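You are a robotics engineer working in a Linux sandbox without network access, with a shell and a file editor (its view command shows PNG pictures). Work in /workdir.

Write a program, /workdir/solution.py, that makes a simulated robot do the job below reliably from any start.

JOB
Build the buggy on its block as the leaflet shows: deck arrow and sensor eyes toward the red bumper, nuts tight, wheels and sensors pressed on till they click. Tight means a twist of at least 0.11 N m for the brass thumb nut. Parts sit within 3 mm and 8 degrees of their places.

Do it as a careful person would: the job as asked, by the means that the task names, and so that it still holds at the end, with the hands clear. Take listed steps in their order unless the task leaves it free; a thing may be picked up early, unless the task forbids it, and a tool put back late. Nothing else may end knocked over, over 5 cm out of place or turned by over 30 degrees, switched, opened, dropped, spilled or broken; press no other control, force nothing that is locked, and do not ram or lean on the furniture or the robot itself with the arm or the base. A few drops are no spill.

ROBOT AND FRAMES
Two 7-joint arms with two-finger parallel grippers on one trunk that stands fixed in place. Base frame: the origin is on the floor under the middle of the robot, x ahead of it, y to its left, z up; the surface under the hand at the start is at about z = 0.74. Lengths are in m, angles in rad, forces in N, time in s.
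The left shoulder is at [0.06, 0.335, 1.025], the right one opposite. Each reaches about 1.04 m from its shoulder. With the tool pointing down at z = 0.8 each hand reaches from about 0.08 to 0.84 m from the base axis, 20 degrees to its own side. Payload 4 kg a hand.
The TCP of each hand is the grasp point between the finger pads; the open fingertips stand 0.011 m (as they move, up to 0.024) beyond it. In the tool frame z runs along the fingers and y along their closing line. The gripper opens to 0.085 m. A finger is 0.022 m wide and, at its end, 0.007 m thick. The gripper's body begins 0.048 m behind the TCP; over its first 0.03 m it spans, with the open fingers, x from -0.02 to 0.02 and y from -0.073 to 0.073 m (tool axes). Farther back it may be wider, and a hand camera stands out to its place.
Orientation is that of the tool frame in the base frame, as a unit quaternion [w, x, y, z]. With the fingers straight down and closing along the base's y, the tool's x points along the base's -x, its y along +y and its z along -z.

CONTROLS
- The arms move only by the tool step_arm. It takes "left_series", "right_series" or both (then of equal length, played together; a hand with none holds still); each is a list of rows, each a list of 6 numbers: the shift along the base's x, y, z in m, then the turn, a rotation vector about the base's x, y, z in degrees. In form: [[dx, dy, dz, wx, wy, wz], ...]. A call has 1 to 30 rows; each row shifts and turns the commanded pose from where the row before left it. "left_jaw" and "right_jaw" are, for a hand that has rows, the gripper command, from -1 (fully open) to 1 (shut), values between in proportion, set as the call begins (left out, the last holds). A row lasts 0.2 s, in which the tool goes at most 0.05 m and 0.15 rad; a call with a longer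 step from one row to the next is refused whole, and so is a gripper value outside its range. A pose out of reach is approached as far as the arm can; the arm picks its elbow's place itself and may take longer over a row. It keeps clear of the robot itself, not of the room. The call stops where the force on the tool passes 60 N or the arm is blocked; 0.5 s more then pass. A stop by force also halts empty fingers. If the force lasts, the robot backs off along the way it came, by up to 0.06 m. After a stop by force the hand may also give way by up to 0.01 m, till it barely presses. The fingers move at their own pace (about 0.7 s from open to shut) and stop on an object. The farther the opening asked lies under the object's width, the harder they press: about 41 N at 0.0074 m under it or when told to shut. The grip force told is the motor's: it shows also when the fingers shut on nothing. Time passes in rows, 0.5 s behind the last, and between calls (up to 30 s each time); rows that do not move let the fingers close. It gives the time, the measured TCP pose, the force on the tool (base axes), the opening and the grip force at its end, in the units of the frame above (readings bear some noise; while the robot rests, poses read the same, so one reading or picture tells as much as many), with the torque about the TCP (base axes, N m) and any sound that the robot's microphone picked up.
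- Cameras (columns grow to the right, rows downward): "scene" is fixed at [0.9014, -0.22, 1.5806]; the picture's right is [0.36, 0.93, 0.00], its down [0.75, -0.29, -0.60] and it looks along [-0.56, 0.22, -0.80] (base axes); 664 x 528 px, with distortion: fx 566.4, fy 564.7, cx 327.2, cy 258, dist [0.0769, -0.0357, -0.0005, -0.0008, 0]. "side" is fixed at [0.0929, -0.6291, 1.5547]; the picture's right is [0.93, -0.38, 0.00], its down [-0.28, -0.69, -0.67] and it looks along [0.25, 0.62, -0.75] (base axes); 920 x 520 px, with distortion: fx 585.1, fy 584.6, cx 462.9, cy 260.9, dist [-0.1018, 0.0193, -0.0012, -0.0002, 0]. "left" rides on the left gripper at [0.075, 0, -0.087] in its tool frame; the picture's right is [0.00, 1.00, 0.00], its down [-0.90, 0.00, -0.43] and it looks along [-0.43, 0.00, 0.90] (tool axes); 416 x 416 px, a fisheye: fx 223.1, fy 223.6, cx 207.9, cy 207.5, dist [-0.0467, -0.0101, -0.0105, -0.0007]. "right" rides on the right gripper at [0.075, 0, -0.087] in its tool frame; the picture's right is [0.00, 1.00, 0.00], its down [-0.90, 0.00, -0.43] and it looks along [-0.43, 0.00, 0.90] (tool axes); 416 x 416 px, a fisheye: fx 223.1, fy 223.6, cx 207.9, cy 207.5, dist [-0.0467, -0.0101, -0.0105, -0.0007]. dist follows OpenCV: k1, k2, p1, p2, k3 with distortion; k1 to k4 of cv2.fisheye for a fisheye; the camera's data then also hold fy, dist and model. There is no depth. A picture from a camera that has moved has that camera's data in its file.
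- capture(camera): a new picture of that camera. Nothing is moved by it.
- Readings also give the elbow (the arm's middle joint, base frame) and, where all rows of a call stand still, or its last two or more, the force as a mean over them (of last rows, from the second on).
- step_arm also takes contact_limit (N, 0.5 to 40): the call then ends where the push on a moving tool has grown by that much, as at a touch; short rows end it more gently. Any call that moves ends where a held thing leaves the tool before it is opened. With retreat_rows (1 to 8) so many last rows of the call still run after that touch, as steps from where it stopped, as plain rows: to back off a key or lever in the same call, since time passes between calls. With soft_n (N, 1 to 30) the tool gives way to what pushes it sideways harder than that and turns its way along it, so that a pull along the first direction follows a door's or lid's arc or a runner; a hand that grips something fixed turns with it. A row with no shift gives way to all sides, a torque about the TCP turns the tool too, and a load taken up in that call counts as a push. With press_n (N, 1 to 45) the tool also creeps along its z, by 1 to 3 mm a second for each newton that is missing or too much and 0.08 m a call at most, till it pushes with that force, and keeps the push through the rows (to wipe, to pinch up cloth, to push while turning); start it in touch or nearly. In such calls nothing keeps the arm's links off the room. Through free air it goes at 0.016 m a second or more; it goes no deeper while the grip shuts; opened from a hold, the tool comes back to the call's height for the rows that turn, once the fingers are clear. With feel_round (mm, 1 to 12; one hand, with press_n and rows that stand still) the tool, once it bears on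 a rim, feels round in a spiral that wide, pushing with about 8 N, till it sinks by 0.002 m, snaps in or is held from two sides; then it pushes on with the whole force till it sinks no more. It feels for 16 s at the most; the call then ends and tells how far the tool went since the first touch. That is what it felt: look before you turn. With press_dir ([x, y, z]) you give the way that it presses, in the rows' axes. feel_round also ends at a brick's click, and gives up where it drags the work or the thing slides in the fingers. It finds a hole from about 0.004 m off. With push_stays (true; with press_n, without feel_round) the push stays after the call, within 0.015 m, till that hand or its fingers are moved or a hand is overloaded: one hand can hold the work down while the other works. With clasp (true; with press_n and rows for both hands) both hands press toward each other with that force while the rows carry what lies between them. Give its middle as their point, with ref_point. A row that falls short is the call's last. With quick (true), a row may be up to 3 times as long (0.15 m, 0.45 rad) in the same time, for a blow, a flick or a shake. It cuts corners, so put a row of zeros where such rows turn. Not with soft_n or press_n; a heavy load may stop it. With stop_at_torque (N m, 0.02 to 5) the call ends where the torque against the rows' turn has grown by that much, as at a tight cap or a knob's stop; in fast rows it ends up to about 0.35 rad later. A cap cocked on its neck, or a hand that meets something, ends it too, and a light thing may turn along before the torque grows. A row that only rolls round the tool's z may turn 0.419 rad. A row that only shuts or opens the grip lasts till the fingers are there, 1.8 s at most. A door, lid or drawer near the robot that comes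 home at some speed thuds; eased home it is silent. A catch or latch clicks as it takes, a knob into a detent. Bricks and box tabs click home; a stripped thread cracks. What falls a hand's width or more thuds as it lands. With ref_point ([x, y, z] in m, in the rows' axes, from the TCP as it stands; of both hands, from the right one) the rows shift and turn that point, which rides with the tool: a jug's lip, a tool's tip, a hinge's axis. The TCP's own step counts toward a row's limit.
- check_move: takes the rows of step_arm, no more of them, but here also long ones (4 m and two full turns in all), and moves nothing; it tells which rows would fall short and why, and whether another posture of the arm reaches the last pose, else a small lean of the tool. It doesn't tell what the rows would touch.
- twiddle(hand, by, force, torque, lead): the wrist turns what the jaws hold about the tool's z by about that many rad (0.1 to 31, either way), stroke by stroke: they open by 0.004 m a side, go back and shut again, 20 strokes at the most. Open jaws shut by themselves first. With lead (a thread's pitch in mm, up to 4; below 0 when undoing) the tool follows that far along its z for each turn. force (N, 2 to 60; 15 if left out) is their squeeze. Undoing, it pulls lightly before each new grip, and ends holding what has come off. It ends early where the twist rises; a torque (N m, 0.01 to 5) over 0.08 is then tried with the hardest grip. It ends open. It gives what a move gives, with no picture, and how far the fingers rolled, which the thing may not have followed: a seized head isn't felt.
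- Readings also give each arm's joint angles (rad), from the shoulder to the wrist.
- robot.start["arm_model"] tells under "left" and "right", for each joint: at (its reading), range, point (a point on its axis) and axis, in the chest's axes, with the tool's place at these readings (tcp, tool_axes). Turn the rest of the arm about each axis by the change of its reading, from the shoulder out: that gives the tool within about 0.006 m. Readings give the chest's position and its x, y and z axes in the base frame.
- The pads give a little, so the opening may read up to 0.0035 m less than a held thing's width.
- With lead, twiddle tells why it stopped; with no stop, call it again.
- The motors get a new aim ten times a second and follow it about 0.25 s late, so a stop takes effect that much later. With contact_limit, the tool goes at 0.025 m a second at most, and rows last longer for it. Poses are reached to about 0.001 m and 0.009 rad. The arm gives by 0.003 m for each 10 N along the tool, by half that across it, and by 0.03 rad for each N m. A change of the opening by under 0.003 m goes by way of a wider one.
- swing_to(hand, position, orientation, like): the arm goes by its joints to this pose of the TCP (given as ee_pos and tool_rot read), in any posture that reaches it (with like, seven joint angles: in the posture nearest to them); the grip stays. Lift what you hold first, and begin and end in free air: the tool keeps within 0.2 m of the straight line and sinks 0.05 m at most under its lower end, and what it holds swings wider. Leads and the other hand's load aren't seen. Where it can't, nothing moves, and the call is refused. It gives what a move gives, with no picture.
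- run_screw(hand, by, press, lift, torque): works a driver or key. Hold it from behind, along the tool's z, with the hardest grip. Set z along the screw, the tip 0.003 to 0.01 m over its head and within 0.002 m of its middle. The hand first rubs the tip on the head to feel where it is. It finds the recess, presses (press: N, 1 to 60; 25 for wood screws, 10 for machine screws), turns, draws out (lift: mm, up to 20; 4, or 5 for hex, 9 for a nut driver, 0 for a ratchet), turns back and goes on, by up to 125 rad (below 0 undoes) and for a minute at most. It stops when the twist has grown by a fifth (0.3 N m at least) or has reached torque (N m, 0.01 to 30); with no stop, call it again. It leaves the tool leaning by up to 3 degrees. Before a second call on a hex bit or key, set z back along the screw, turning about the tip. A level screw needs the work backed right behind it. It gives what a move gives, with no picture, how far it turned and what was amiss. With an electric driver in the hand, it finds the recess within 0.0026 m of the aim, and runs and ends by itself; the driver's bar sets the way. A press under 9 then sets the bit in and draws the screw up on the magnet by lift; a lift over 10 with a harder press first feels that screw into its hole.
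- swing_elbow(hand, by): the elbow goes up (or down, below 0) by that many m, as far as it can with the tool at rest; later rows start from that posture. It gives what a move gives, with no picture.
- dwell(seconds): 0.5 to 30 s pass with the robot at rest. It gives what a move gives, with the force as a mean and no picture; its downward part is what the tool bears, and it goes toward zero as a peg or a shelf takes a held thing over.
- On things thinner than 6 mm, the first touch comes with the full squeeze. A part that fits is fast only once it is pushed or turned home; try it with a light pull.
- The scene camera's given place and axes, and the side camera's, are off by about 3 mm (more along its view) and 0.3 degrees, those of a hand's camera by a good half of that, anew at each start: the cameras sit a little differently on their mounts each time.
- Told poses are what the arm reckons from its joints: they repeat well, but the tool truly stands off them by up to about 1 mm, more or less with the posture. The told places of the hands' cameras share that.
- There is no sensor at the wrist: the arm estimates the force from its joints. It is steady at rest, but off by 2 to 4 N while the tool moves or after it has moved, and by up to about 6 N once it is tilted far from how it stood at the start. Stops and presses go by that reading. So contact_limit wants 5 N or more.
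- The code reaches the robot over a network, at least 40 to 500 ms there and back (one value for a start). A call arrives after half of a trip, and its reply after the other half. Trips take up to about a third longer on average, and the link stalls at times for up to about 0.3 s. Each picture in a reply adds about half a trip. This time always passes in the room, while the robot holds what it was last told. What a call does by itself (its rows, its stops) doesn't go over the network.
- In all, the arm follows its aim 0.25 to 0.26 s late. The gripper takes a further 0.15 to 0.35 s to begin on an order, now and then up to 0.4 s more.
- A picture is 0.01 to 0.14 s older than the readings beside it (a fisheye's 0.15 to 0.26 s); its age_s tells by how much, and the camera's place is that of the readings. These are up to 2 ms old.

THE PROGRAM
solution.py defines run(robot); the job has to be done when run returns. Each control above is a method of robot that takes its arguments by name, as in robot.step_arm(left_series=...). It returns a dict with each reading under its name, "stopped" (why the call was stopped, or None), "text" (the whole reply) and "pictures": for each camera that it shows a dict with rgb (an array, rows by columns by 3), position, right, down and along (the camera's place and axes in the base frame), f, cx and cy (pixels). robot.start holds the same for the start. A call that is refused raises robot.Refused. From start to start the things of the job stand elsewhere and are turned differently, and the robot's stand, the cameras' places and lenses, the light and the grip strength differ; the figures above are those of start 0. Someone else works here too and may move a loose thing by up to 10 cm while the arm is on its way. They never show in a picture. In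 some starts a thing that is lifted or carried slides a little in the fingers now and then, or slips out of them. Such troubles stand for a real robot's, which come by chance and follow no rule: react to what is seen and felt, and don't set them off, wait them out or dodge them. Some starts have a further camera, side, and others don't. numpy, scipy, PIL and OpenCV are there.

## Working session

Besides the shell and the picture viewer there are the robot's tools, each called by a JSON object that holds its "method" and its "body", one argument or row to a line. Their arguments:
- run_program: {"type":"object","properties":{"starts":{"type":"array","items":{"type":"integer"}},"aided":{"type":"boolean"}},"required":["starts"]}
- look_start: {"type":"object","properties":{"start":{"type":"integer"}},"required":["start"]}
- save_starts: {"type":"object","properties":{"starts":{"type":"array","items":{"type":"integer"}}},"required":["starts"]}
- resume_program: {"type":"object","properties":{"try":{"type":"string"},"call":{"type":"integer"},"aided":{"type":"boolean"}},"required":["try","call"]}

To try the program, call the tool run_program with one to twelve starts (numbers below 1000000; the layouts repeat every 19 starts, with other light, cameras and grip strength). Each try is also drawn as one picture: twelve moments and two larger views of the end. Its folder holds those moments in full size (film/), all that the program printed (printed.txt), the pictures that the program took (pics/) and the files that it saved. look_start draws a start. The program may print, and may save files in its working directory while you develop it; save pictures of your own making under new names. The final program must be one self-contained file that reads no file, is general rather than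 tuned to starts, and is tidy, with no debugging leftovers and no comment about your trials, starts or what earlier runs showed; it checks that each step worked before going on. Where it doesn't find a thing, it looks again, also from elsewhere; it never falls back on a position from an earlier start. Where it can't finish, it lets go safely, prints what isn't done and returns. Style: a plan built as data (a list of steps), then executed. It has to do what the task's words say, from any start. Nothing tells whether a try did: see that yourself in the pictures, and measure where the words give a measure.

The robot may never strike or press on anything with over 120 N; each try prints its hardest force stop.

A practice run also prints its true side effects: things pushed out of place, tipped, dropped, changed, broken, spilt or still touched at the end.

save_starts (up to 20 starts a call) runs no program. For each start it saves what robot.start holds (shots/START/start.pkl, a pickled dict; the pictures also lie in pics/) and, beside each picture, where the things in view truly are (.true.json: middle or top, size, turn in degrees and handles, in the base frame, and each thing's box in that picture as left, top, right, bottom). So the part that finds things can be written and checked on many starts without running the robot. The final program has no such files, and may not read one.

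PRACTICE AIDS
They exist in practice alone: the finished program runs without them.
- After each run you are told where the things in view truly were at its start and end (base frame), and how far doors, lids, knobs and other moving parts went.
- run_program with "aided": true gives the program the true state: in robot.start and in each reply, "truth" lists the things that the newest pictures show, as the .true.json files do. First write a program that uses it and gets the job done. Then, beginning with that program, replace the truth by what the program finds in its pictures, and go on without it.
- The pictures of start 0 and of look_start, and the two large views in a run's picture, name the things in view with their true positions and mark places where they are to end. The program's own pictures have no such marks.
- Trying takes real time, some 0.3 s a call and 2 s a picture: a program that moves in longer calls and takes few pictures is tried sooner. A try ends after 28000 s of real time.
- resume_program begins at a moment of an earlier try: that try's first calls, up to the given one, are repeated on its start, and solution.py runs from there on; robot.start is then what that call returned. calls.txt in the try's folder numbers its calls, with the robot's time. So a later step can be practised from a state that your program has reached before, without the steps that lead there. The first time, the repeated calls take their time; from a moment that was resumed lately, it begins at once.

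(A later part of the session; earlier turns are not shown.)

```bash
cd /workdir; cat > lib0.py <<'EOF'
import pickle, numpy as np, cv2
def project(p, X):
    X=np.asarray(X,float); d=X-np.asarray(p['position'])
    x=d@np.asarray(p['right']); y=d@np.asarray(p['down']); z=d@np.asarray(p['along'])
    k=np.asarray(p.get('dist',[0]*5))
    if p.get('model')=='fisheye':
        r=np.hypot(x,y)+1e-12; th=np.arctan2(r,z); t2=th*th
        s=th*(1+t2*(k[0]+t2*(k[1]+t2*(k[2]+t2*k[3]))))/r
        u,v=x*s,y*s
        bad=th>1.25
    else:
        a,b=x/z,y/z; r2=a*a+b*b; g=1+r2*(k[0]+r2*(k[1]+r2*k[4]))
        u=a*g+2*k[2]*a*b+k[3]*(r2+2*a*a); v=b*g+k[2]*(r2+2*b*b)+2*k[3]*a*b
        bad=(z<0)|(r2>1.5)
    uv=np.stack([p['cx']+p['f']*u,p['cy']+p.get('fy',p['f'])*v],-1)
    uv[bad]=-1000
    return uv
def ortho(p,x0,x1,y0,y1,z,res):
    xs=np.arange(x1,x0,-res); ys=np.arange(y1,y0,-res)
    X=np.stack([np.repeat(xs[:,None],len(ys),1),np.repeat(ys[None],len(xs),0),np.full((len(xs),len(ys)),z)],-1)
    uv=project(p,X).astype(np.float32)
    return cv2.remap(p['rgb'],uv[...,0],uv[...,1],cv2.INTER_CUBIC)
def save(n,im): cv2.imwrite(n,np.ascontiguousarray(im[...,::-1]))
EOF
python3 -c "
from lib0 import *
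for g,ss in enumerate([range(1,7),range(7,13),range(13,19)]):
  rows=[]
  for s in ss:
    d=pickle.load(open(f'shots/{s}/start.pkl','rb'))
    r=np.hstack([ortho(d['pictures'][c],0.15,0.75,-0.55,0.55,0.75,0.0015) for c in('scene','side')])
    cv2.putText(r,str(s),(5,25),0,1,(255,0,0),2)
    rows.append(r)
  save(f'v/g{g}a.png',np.vstack(rows[:3]));save(f'v/g{g}b.png',np.vstack(rows[3:]))
"
```

```text
(no output)
```

View /workdir/v/g0a.png

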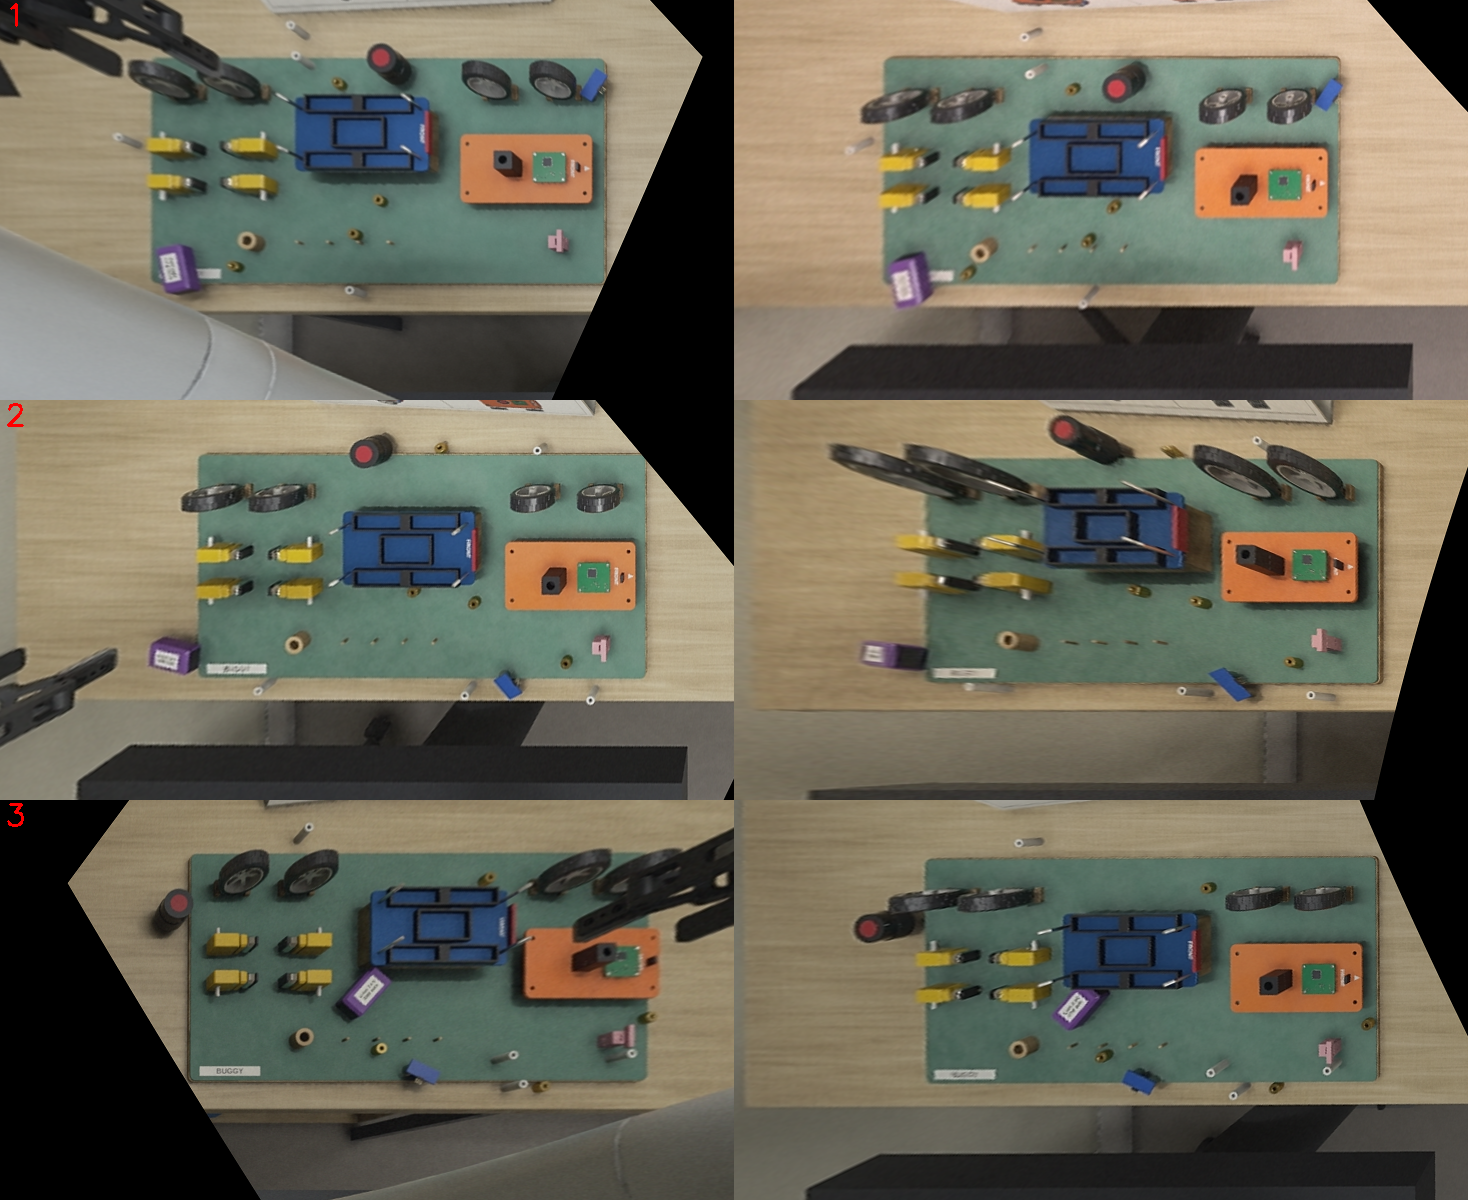

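View /workdir/v/g0b.png

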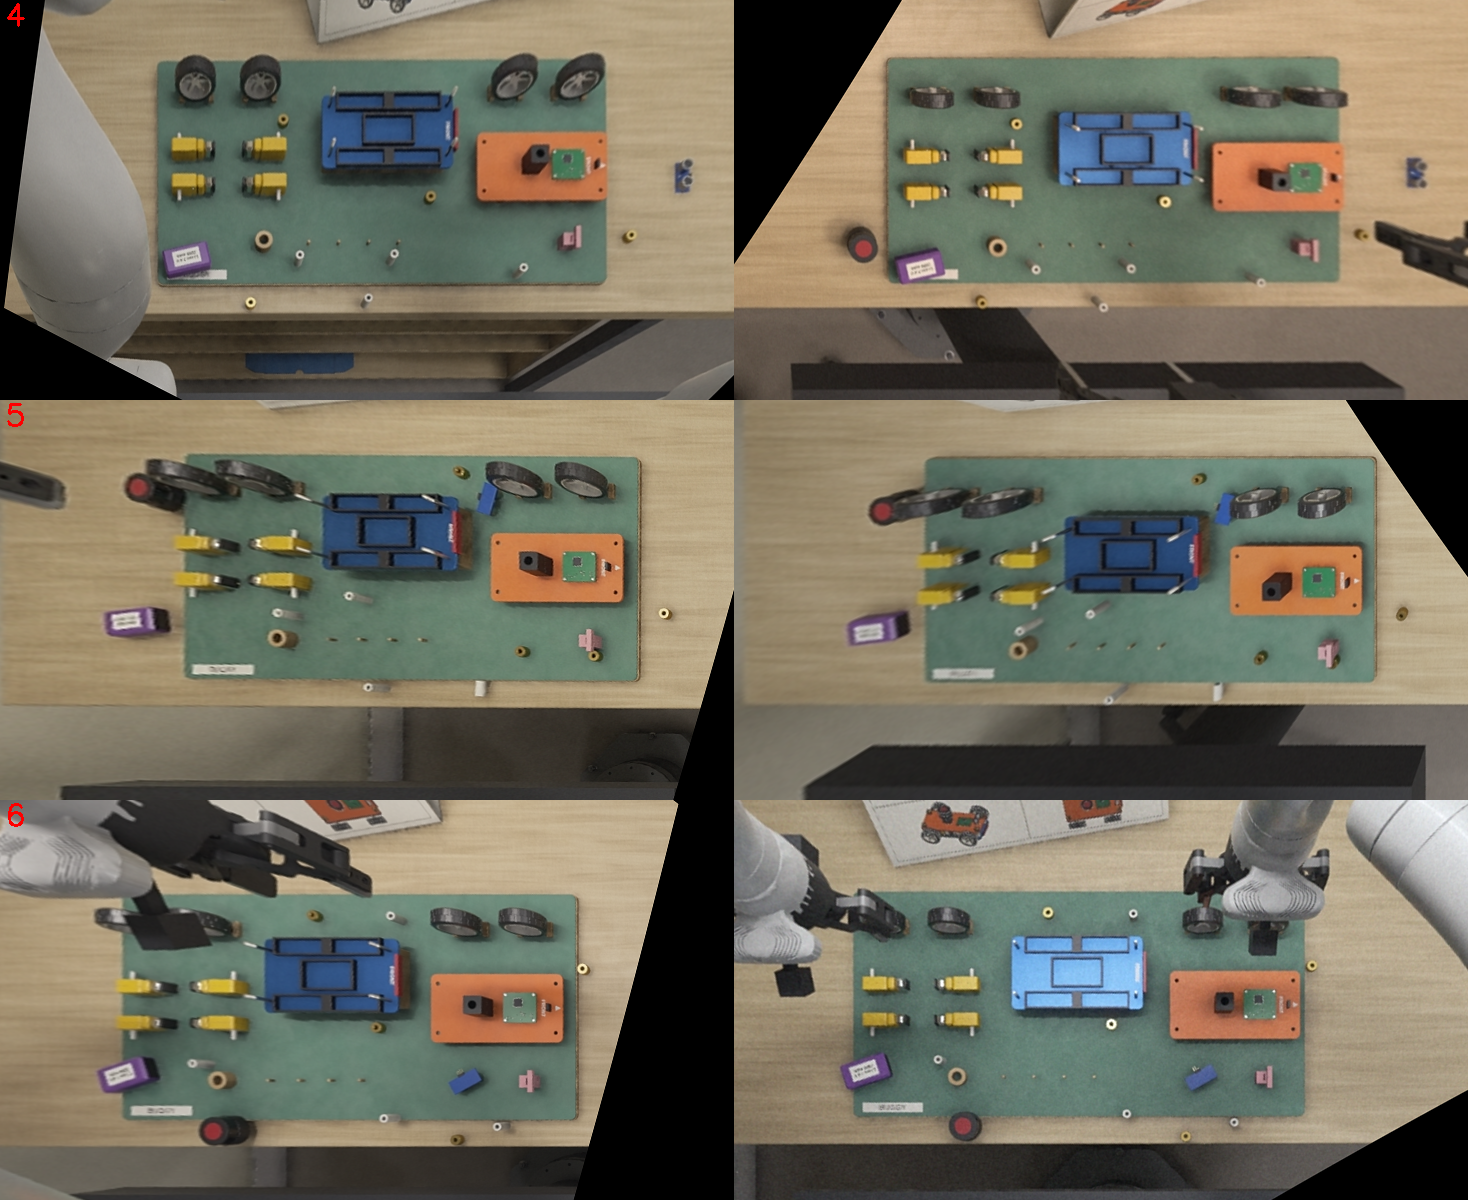

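```bash
cd /workdir; python3 -c "
from lib0 import *
import json,glob
best={7:'side',8:'side',9:'side',10:'scene',11:'scene',12:'side',13:'side',14:'scene',15:'side',16:'side',17:'side',18:'scene'}
ims=[]
for s,c in best.items():
    d=pickle.load(open(f'shots/{s}/start.pkl','rb'))
    t=[t for f in glob.glob(f'shots/{s}/pics/*.true.json') for t in json.load(open(f))['things'] if 'buggy deck' in t['name']][0]['centre']
    r=ortho(d['pictures'][c],t[0]-0.25,t[0]+0.29,t[1]-0.25,t[1]+0.72,0.75,0.0013)[:414,:745]
    cv2.putText(r,str(s),(5,25),0,1,(255,0,0),2)
    ims.append(r)
save('v/g1.png',np.vstack([np.hstack(ims[i:i+2]) for i in range(0,6,2)]))
save('v/g2.png',np.vstack([np.hstack(ims[i:i+2]) for i in range(6,12,2)]))
"
```

```text
(no output)
```

View /workdir/v/g1.png

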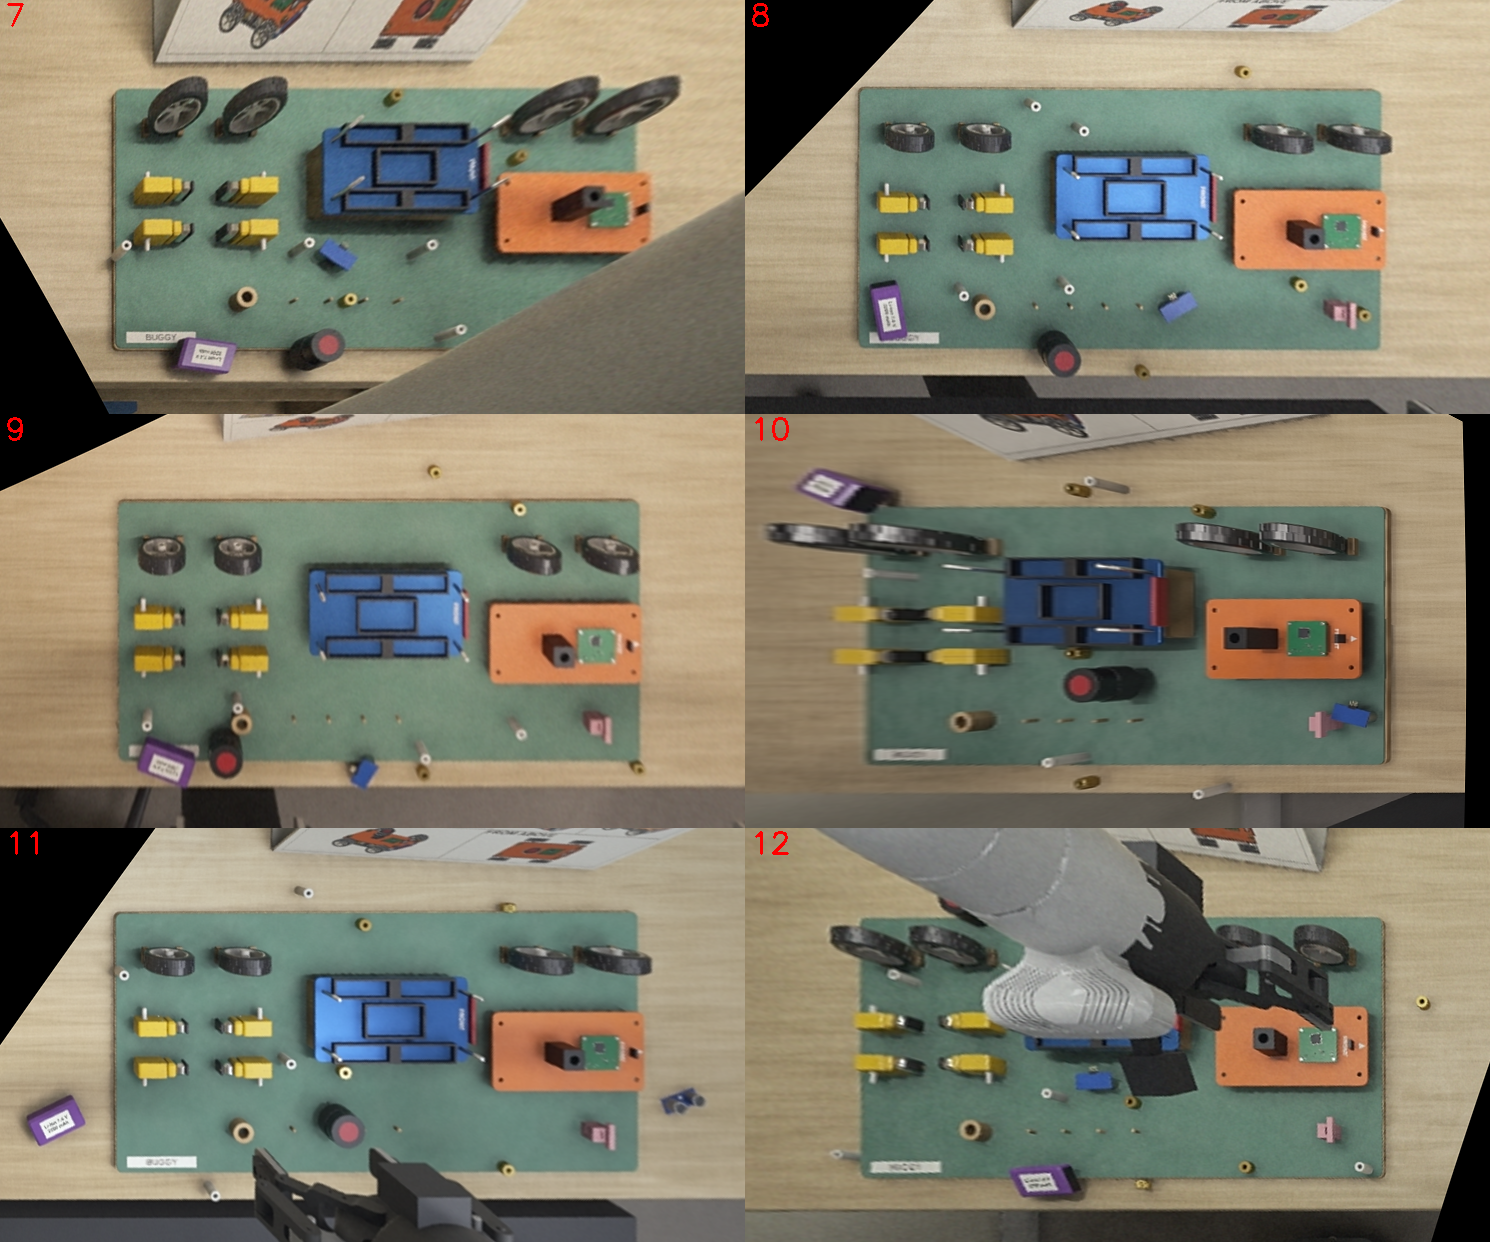

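View /workdir/v/g2.png

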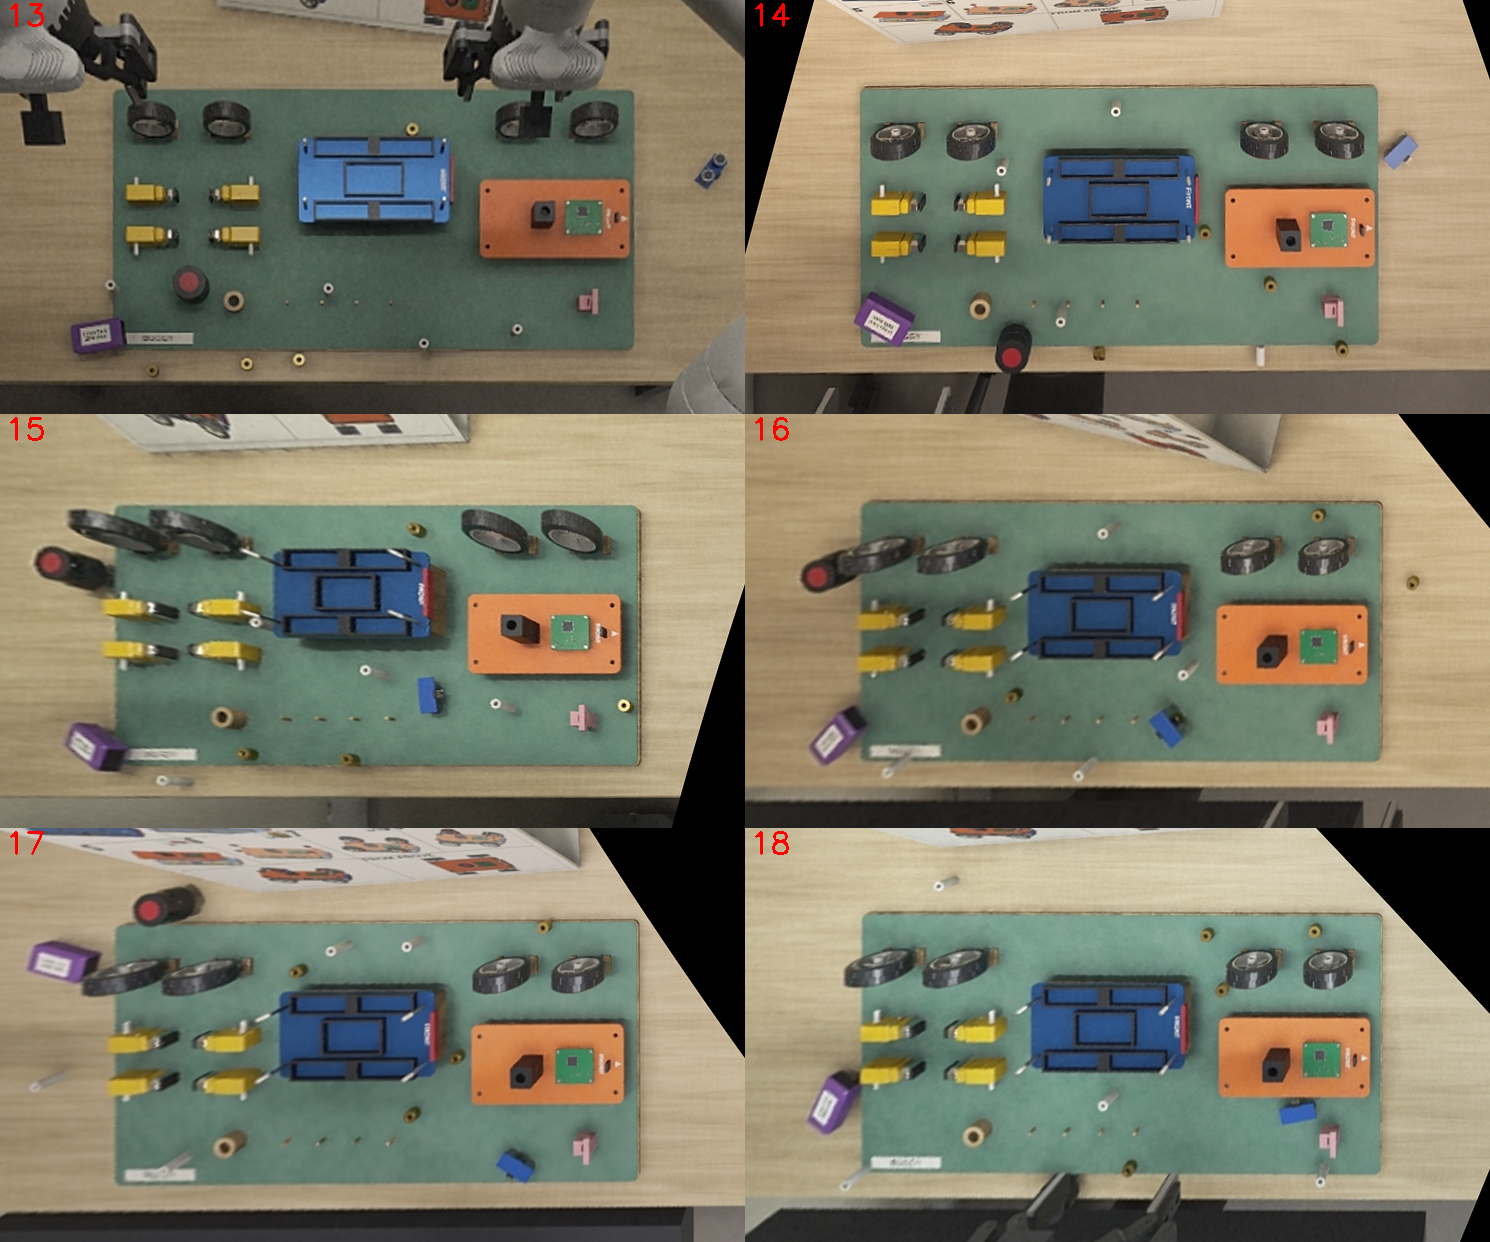

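```bash
cd /workdir; cat > ex_base.py <<'EOF'
import numpy as np, time, pickle
from scipy.spatial.transform import Rotation as Rot
DOWN=np.array([[-1.,0,0],[0,1,0],[0,0,-1]])
def q2R(q): return Rot.from_quat([q[1],q[2],q[3],q[0]]).as_matrix()
def Rz(a): return Rot.from_euler('z',a,degrees=True).as_matrix()
def Ry(a): return Rot.from_euler('y',a,degrees=True).as_matrix()
def Rx(a): return Rot.from_euler('x',a,degrees=True).as_matrix()
class B:
    def __init__(s,robot):
        s.r=robot; s.last=robot.start; s.n=0
    def pose(s,h): return np.array(s.last[h+'_ee_pos']),q2R(s.last[h+'_tool_rot'])
    def go(s,h,p,R=None,jaw=None,step=0.04,show=False,**kw):
        p0,R0=s.pose(h)
        R=R0 if R is None else R
        w=Rot.from_matrix(R@R0.T).as_rotvec(); d=np.array(p)-p0
        n=int(max(1,np.ceil(np.linalg.norm(d)/step),np.ceil(np.linalg.norm(w)/0.14)))
        row=list(d/n)+list(np.degrees(w)/n)
        while n>0:
            a={h+'_series':[row]*min(n,30)}
            if jaw is not None: a[h+'_jaw']=jaw
            t=time.time()
            s.last=s.r.step_arm(**a,**kw); n-=30
            if show: print(s.last['text'],list(s.last.keys()),list(s.last.get('pictures',{})),time.time()-t)
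            if s.last['stopped']: print('STOP',s.last['stopped']); break
        print(h,np.round(p,4),'->',s.last[h+'_ee_pos'],s.last[h+'_ft_force'],s.last[h+'_grip_width'])
    def cap(s,c):
        r=s.r.capture(camera=c)
        return r
    def look(s,h,target,dist,yaw=0,pitch=0,name=None):
        """camera optical axis through target at dist; pitch tilts the tool forward"""
        R=Rz(yaw)@Ry(-pitch)@DOWN
        al=R@np.array([-0.43,0,0.903]); c=np.array(target)-al*dist
        p=c-R@np.array([0.075,0,-0.087])
        s.go(h,p,R)
        return s.cap(h)
EOF
cat ex_base.py > solution.py; cat >> solution.py <<'EOF'
def run(robot):
    b=B(robot)
    b.go('left',[0.45,0.15,1.05],show=True)
    t=time.time(); r=b.cap('left'); print(r['text'],list(r.keys()),time.time()-t)
    print([a for a in dir(robot) if not a.startswith('__')])
    for y in (0.22,0.12,0.02):
        b.go('left',[0.62,y,0.93],Ry(-15)@DOWN)
        b.cap('left')
    for y in (0.02,0.12,0.22):
        b.go('left',[0.62,y,0.86],Ry(-15)@DOWN)
        b.cap('left')
    b.go('left',[0.45,0.15,1.05],DOWN)
    print(robot.check_move(left_series=[[0,0,-0.1,0,0,0],[0,0,0,0,0,170],[0.5,0,0,0,0,0]]))
EOF
```

```text
(no output)
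```

{"method": "run_program", "body": {
  "starts": [0],
  "aided": true
}}

```text
start 0: the program ran to its end; ended at 17 s after 16 calls; force stops 0; side effects: none; picture: runs/002_start0/film.png
truly, at the start (base frame, m): purple drive battery middle [0.343, 0.095, 0.757], turned -138.0 degrees; yellow gear motor middle [0.361, 0.209, 0.759], turned 90.0 degrees; white deck spacer middle [0.279, -0.005, 0.759], turned 147.0 degrees; yellow gear motor middle [0.429, 0.209, 0.759], turned 90.0 degrees; white deck spacer middle [0.231, -0.103, 0.759], turned 84.0 degrees; yellow gear motor middle [0.361, 0.315, 0.759], turned -90.0 degrees; white deck spacer middle [0.508, -0.073, 0.759], turned 5.0 degrees; yellow gear motor middle [0.429, 0.315, 0.759], turned -90.0 degrees; white deck spacer middle [0.402, 0.155, 0.759], turned -139.0 degrees; orange buggy deck middle [0.39, -0.202, 0.776], turned -90.0 degrees; white-rimmed road wheel middle [0.512, 0.216, 0.778], turned -90.0 degrees; white-rimmed road wheel middle [0.512, 0.311, 0.778], turned -90.0 degrees; white-rimmed road wheel middle [0.512, -0.154, 0.778], turned -90.0 degrees; white-rimmed road wheel middle [0.512, -0.249, 0.778], turned -90.0 degrees; brass thumb nut middle [0.597, -0.124, 0.745], turned 77.0 degrees; brass thumb nut middle [0.244, -0.305, 0.753], turned 5.0 degrees
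truly, at the end (base frame, m): purple drive battery middle [0.343, 0.095, 0.757], turned -138.0 degrees; yellow gear motor middle [0.361, 0.209, 0.759], turned 90.0 degrees; white deck spacer middle [0.279, -0.005, 0.759], turned 147.0 degrees; yellow gear motor middle [0.429, 0.209, 0.759], turned 90.0 degrees; white deck spacer middle [0.231, -0.103, 0.759], turned 84.0 degrees; yellow gear motor middle [0.361, 0.315, 0.759], turned -90.0 degrees; white deck spacer middle [0.508, -0.073, 0.759], turned 5.0 degrees; yellow gear motor middle [0.429, 0.315, 0.759], turned -90.0 degrees; white deck spacer middle [0.402, 0.155, 0.759], turned -139.0 degrees; orange buggy deck middle [0.39, -0.202, 0.776], turned -90.0 degrees; white-rimmed road wheel middle [0.512, 0.216, 0.778], turned -90.0 degrees; white-rimmed road wheel middle [0.512, 0.311, 0.778], turned -90.0 degrees; white-rimmed road wheel middle [0.512, -0.154, 0.778], turned -90.0 degrees; white-rimmed road wheel middle [0.512, -0.249, 0.778], turned -90.0 degrees; brass thumb nut middle [0.597, -0.124, 0.745], turned 77.0 degrees; brass thumb nut middle [0.244, -0.305, 0.753], turned 5.0 degrees
d 0.0 rad; no clear posture reaches the last pose from here)', 'truth': [{'name': 'purple drive battery', 'centre': [0.343, 0.095, 0.757], 'size': [0.068, 0.037, 0.019], 'yaw': -138.0, 'tilt': 0, 'foot_top_z': [0.748, 0.767]}, {'name': 'yellow gear motor', 'centre': [0.361, 0.209, 0.759], 'size': [0.065, 0.022, 0.033], 'yaw': 90.0, 'tilt': 90, 'foot_top_z': [0.748, 0.77]}, {'name': 'white deck spacer', 'centre': [0.279, -0.005, 0.759], 'size': [0.012, 0.012, 0.023], 'yaw': 147.0, 'tilt': 0, 'foot_top_z': [0.748, 0.771]}, {'name': 'yellow gear motor', 'centre': [0.429, 0.209, 0.759], 'size': [0.065, 0.022, 0.033], 'yaw':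 90.0, 'tilt': 90, 'foot_top_z': [0.748, 0.77]}, {'name': 'white deck spacer', 'centre': [0.231, -0.103, 0.759], 'size': [0.012, 0.012, 0.023], 'yaw': 84.0, 'tilt': 0, 'foot_top_z': [0.748, 0.771]}, {'name': 'yellow gear motor', 'centre': [0.361, 0.315, 0.759], 'size': [0.065, 0.022, 0.033], 'yaw': -90.0, 'tilt': 90, 'foot_top_z': [0.748, 0.77]}, {'name': 'white deck spacer', 'centre': [0.508, -0.073, 0.759], 'size': [0.012, 0.012, 0.023], 'yaw': 5.0, 'tilt': 0, 'foot_top_z': [0.748, 0.771]}, {'name': 'yellow gear motor', 'centre': [0.429, 0.315, 0.759], 'size': [0.065, 0.022, 0.033], 'yaw': -90.0, 'tilt': 90, 'foot_top_z': [0.748, 0.77]}, {'name': 'white deck spacer', 'centre': [0.402, 0.155, 0.759], 'size': [0.012, 0.012, 0.023], 'yaw': -139.0, 'tilt': 0, 'foot_top_z': [0.748, 0.771]}, {'name': 'orange buggy deck', 'centre': [0.39, -0.202, 0.776], 'size': [0.192, 0.1, 0.029], 'yaw': -90.0, 'tilt': 0, 'foot_top_z': [0.762, 0.791]}, {'name': 'white-rimmed road wheel', 'centre': [0.512, 0.216, 0.778], 'size': [0.06, 0.06, 0.025], 'yaw': -90.0, 'tilt': 90, 'foot_top_z': [0.747, 0.81]}, {'name': 'white-rimmed road wheel', 'centre': [0.512, 0.311, 0.778], 'size': [0.06, 0.06, 0.025], 'yaw': -90.0, 'tilt': 90, 'foot_top_z': [0.747, 0.81]}, {'name': 'white-rimmed road wheel', 'centre': [0.512, -0.154, 0.778], 'size': [0.06, 0.06, 0.025], 'yaw': -90.0, 'tilt': 90, 'foot_top_z': [0.747, 0.81]}, {'name': 'white-rimmed road wheel', 'centre': [0.512, -0.249, 0.778], 'size': [0.06, 0.06, 0.025], 'yaw': -90.0, 'tilt': 90, 'foot_top_z': [0.747, 0.81]}, {'name': 'brass thumb nut', 'centre': [0.597, -0.124, 0.745], 'size': [0.016, 0.016, 0.01], 'yaw': 77.0, 'tilt': 0, 'foot_top_z': [0.74, 0.75]}, {'name': 'brass thumb nut', 'centre': [0.244, -0.305, 0.753], 'size': [0.016, 0.016, 0.01],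 'yaw': 5.0, 'tilt': 0, 'foot_top_z': [0.748, 0.758]}], 'pictures': {}}
```

```bash
cd /workdir; ls -R runs/002_start0 | head -80; cut -c1-600 runs/002_start0/printed.txt; cat runs/002_start0/calls.txt | cut -c1-200
```

```text
runs/002_start0:
calls.txt
film
film.png
pics
printed.txt
solution.py

runs/002_start0/film:
00_0s.png
01_0s.png
02_6s.png
03_6s.png
04_6s.png
05_12s.png
06_12s.png
07_17s.png
08_17s.png
09_17s.png
10_17s.png
11_17s.png

runs/002_start0/pics:
000_left.json
000_left.png
000_right.json
000_right.png
000_scene.json
000_scene.png
000_side.json
000_side.png
002_left.json
002_left.png
004_left.json
004_left.png
007_left.json
007_left.png
009_left.json
009_left.png
011_left.json
011_left.png
014_left.json
014_left.png
016_left.json
016_left.png
time: 1.1
left_ee_pos: [0.45, 0.1507, 1.0504]
left_tool_rot: [0.002, -0.001, 1.0, 0.0]
left_ft_force: [1.4, 0.4, 0.8]
left_ft_torque: [0.05, 0.29, 0.17]
left_grip_width: 0.0852
left_finger_force: 0.0
left_joint angles: [-0.065, 0.375, -0.717, 1.478, 0.251, 1.377, 2.475]
left_elbow: [0.2099, 0.3471, 1.4182]
right_ee_pos: [0.5051, -0.3718, 1.0075]
right_tool_rot: [-0.001, -0.001, 1.0, -0.001]
right_ft_force: [-0.1, 1.6, -1.4]
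right_ft_torque: [-0.18, -0.02, -0.01]
right_grip_width: 0.0852
right_finger_force: 0.3
right_joint angles: [0.504, 0.456, 0.908, 1.557, -0.363, 1.309, -2.691]
right_elbow: [0.2301, -0.245, 1.401]
left joints allow a turn about the tool's z of: [1.396, -5.934]
chest position: [0.0001, -0.0, 1.0247]
chest axes: [[1.0, 0.0, 0.0], [0.0, 1.0, 0.0], [0.0, 0.0, 1.0]] ['stopped', 'text', 'time', 'left_ee_pos', 'left_tool_rot', 'left_ft_force', 'left_ft_torque', 'left_grip_width', 'left_finger_force', 'left_joint angles', 'left_elbow', 'right_ee_pos', 'right_tool_rot', 'right_ft_force', 'right_ft_torque', 'right_grip_width', 'right_finger_force', 'right_joint angles', 'right_elbow', "left joints allow a turn about the tool's z of", 'chest position', 'chest axes', 'truth', 'pictures'] [] 1.0067734718322754
left [0.45 0.15 1.05] -> [0.45, 0.1507, 1.0504] [1.4, 0.4, 0.8] 0.0852
taken ['stopped', 'text', 'taken', 'truth', 'pictures'] 1.2909023761749268
['Refused', '_answer', '_n', 'start']
left [0.62 0.22 0.93] -> [0.6197, 0.2194, 0.9289] [-0.5, 0.4, -1.8] 0.0852
left [0.62 0.12 0.93] -> [0.6203, 0.1199, 0.9302] [1.6, -0.7, -0.3] 0.0852
left [0.62 0.02 0.93] -> [0.6204, 0.0204, 0.9299] [1.9, 1.0, -0.4] 0.0852
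left [0.62 0.02 0.86] -> [0.6195, 0.0197, 0.8609] [1.3, 1.9, -2.1] 0.0852
left [0.62 0.12 0.86] -> [0.6201, 0.1201, 0.8603] [2.1, -0.1, -1.5] 0.0852
left [0.62 0.22 0.86] -> [0.6201, 0.2195, 0.8599] [1.0, 0.1, -0.8] 0.0852
left [0.45 0.15 1.05] -> [0.45, 0.1504, 1.0509] [2.3, 1.5, 0.1] 0.0852
{'stopped': None, 'text': 'left hand would fall short: row 3 (row 3: joint 4 at its end (1 is at the shoulder); short by 0.215 m and 0.0 rad; no clear posture reaches the last pose from here)', 'left hand would fall short': 'row 3 (row 3: joint 4 at its end (1 is at the shoulder); short by 0.215 m and 0.0 rad; no clear posture reaches the last pose from here)', 'truth': [{'name': 'purple drive battery', 'centre': [0.343, 0.095, 0.757], 'size': [0.068, 0.037, 0.019], 'yaw': -138.0, 'tilt': 0, 'foot_top_z': [0.748, 0.767]}, {'name': 'yellow gear motor', 'centre': [0.361, 0.209, 0.759], 'size': [
1 1.1 s step_arm
2 1.5 s capture
3 3.7 s step_arm
4 4.0 s capture
5 5.7 s step_arm
6 6.1 s capture
7 7.8 s step_arm
8 8.2 s capture
9 9.7 s step_arm
10 10.1 s capture
11 11.7 s step_arm
12 12.0 s capture
13 13.7 s step_arm
14 14.0 s capture
15 16.4 s step_arm
16 16.7 s check_move
```

```bash
cd /workdir; cat >> lib0.py <<'EOF'
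import json,glob,os
def loadpic(f):
    p=json.load(open(f[:-4]+'.json')); p['rgb']=cv2.imread(f)[...,::-1].copy()
    for k in('position','right','down','along','dist'): p[k]=np.array(p[k],float)
    return p
def grid(ims,n,scale=1):
    ims=[cv2.resize(i,None,fx=scale,fy=scale,interpolation=cv2.INTER_CUBIC) for i in ims]
    h=max(i.shape[0] for i in ims); w=max(i.shape[1] for i in ims)
    ims=[np.pad(i,((0,h-i.shape[0]),(0,w-i.shape[1]),(0,0))) for i in ims]
    while len(ims)%n: ims.append(np.zeros_like(ims[0]))
    return np.vstack([np.hstack(ims[i:i+n]) for i in range(0,len(ims),n)])
def lab(im,t):
    im=np.ascontiguousarray(im).copy(); cv2.putText(im,str(t),(3,14),0,0.45,(255,255,0),1); return im
EOF
python3 -c "
from lib0 import *
fs=sorted(glob.glob('runs/002_start0/pics/*_left.png'))[2:]
save('v/a.png',grid([lab(loadpic(f)['rgb'],f[-12:]) for f in fs],3,1.3))
"
```

```text
(no output)
```

View /workdir/v/a.png

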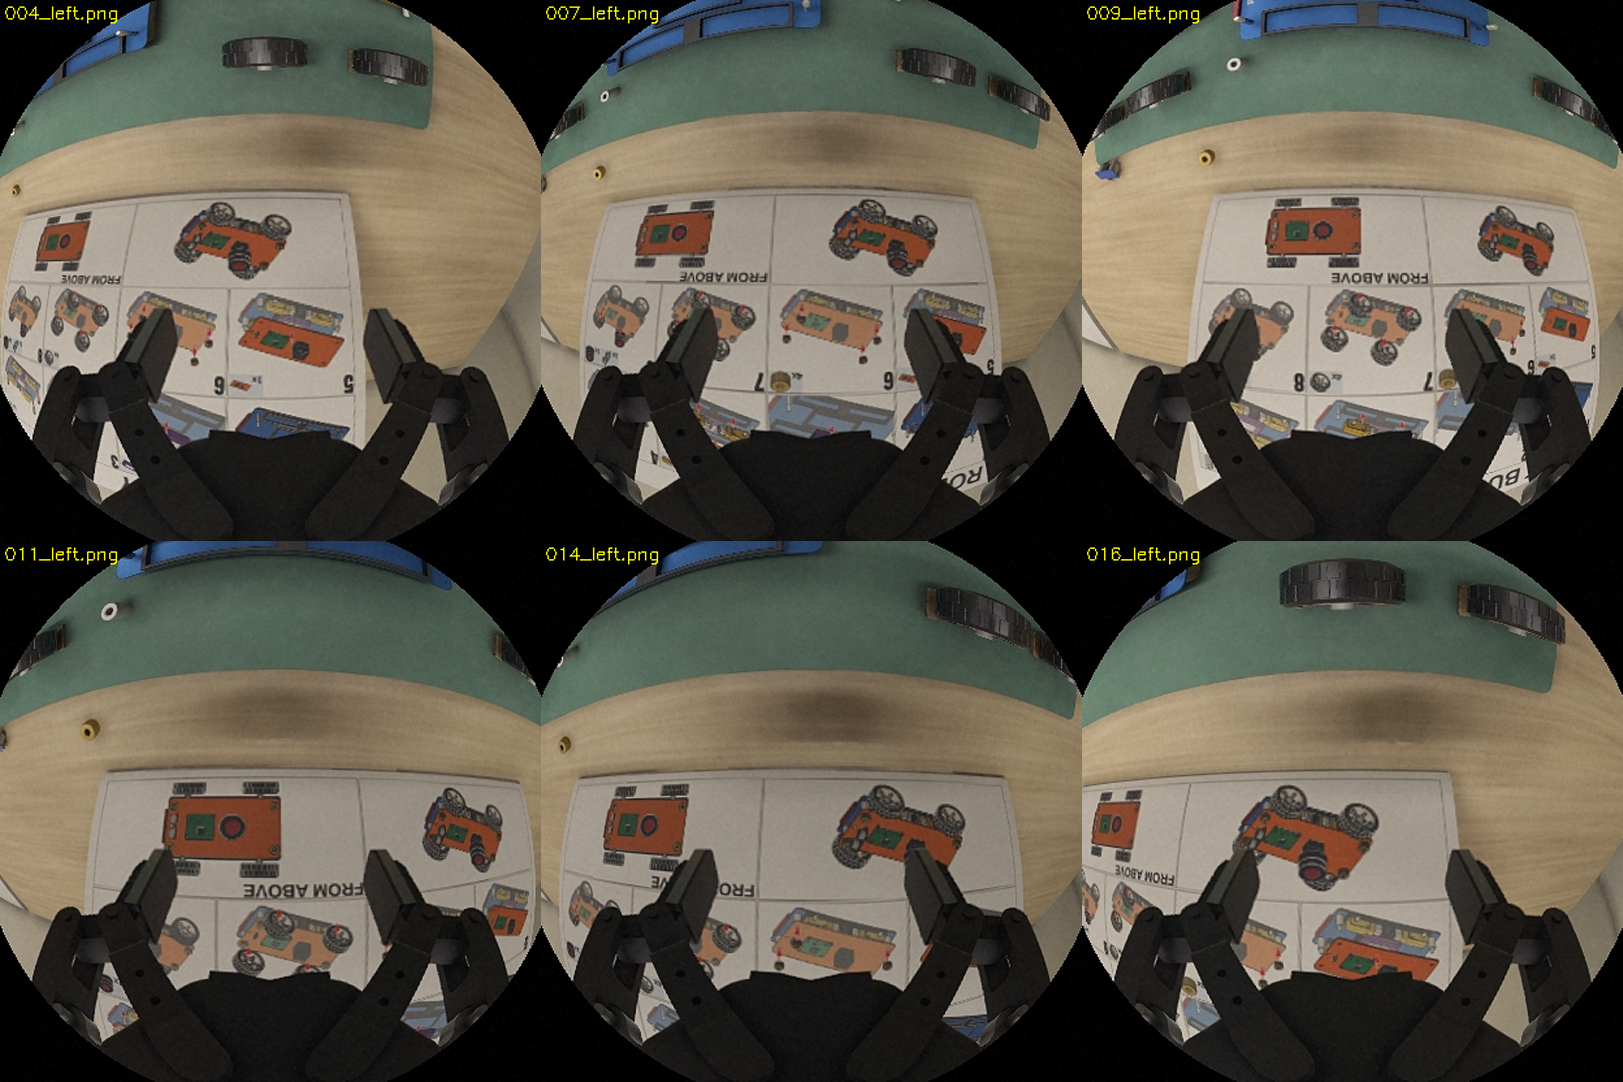

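```bash
cd /workdir; cat ex_base.py > solution.py; cat >> solution.py <<'EOF'
def run(robot):
    b=B(robot)
    b.go('left',[0.6,0.22,1.02])
    for y in (0.21,0.11,0.01):
        b.go('left',[0.76,y,0.98],Ry(-25)@DOWN)
        b.cap('left')
    for y in (0.01,0.11,0.21):
        b.go('left',[0.72,y,0.93],Ry(-25)@DOWN)
        b.cap('left')
    b.go('left',[0.5,0.15,1.0],DOWN)
    # chassis
    for y in (0.08,0.03,-0.03):
        b.go('left',[0.48,y,0.86],DOWN); b.cap('left')
    b.go('left',[0.43,0.21,0.83],DOWN); b.cap('left')
    b.go('left',[0.46,0.26,0.84],DOWN); b.cap('left')
    b.go('left',[0.36,0.26,0.84],DOWN); b.cap('left')
    b.look('left',[0.512,0.216,0.778],0.2,0,25)
    b.look('left',[0.42,0.08,0.79],0.2,0,30)
    b.go('left',[0.42,0.2,0.92],DOWN)
    b.look('left',[0.42,0.12,0.79],0.2,-90,30)
    b.look('left',[0.42,0.26,0.77],0.22,-90,30)
    b.go('left',[0.42,0.3,0.95],Rz(-90)@DOWN)
    b.go('left',[0.45,0.35,1.05],DOWN)
    # right
    b.go('right',[0.45,-0.25,0.95],DOWN)
    for y in (-0.26,-0.16):
        b.go('right',[0.44,y,0.83],DOWN); b.cap('right')
    b.go('right',[0.34,-0.25,0.82],DOWN); b.cap('right')
    b.go('right',[0.29,-0.06,0.85],DOWN); b.cap('right')
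    b.go('right',[0.33,0.05,0.83],DOWN); b.cap('right')
    b.go('right',[0.4,-0.2,0.95],DOWN)
    b.go('right',[0.6,-0.32,0.9],DOWN)
    b.go('right',[0.63,-0.31,0.78],DOWN); b.cap('right')
    b.look('right',[0.585,-0.305,0.755],0.15,90,35)
    b.go('right',[0.5,-0.32,0.9],Rz(90)@DOWN)
    b.look('right',[0.24,-0.055,0.77],0.2,90,40)
    b.look('right',[0.42,-0.04,0.78],0.2,90,35)
    b.look('right',[0.39,-0.27,0.77],0.18,90,45)
    b.look('right',[0.275,-0.25,0.76],0.16,90,45)
    b.go('right',[0.5,-0.35,0.95],Rz(90)@DOWN)
    b.go('right',[0.5,-0.35,1.0],DOWN)
EOF
```

```text
(no output)
```

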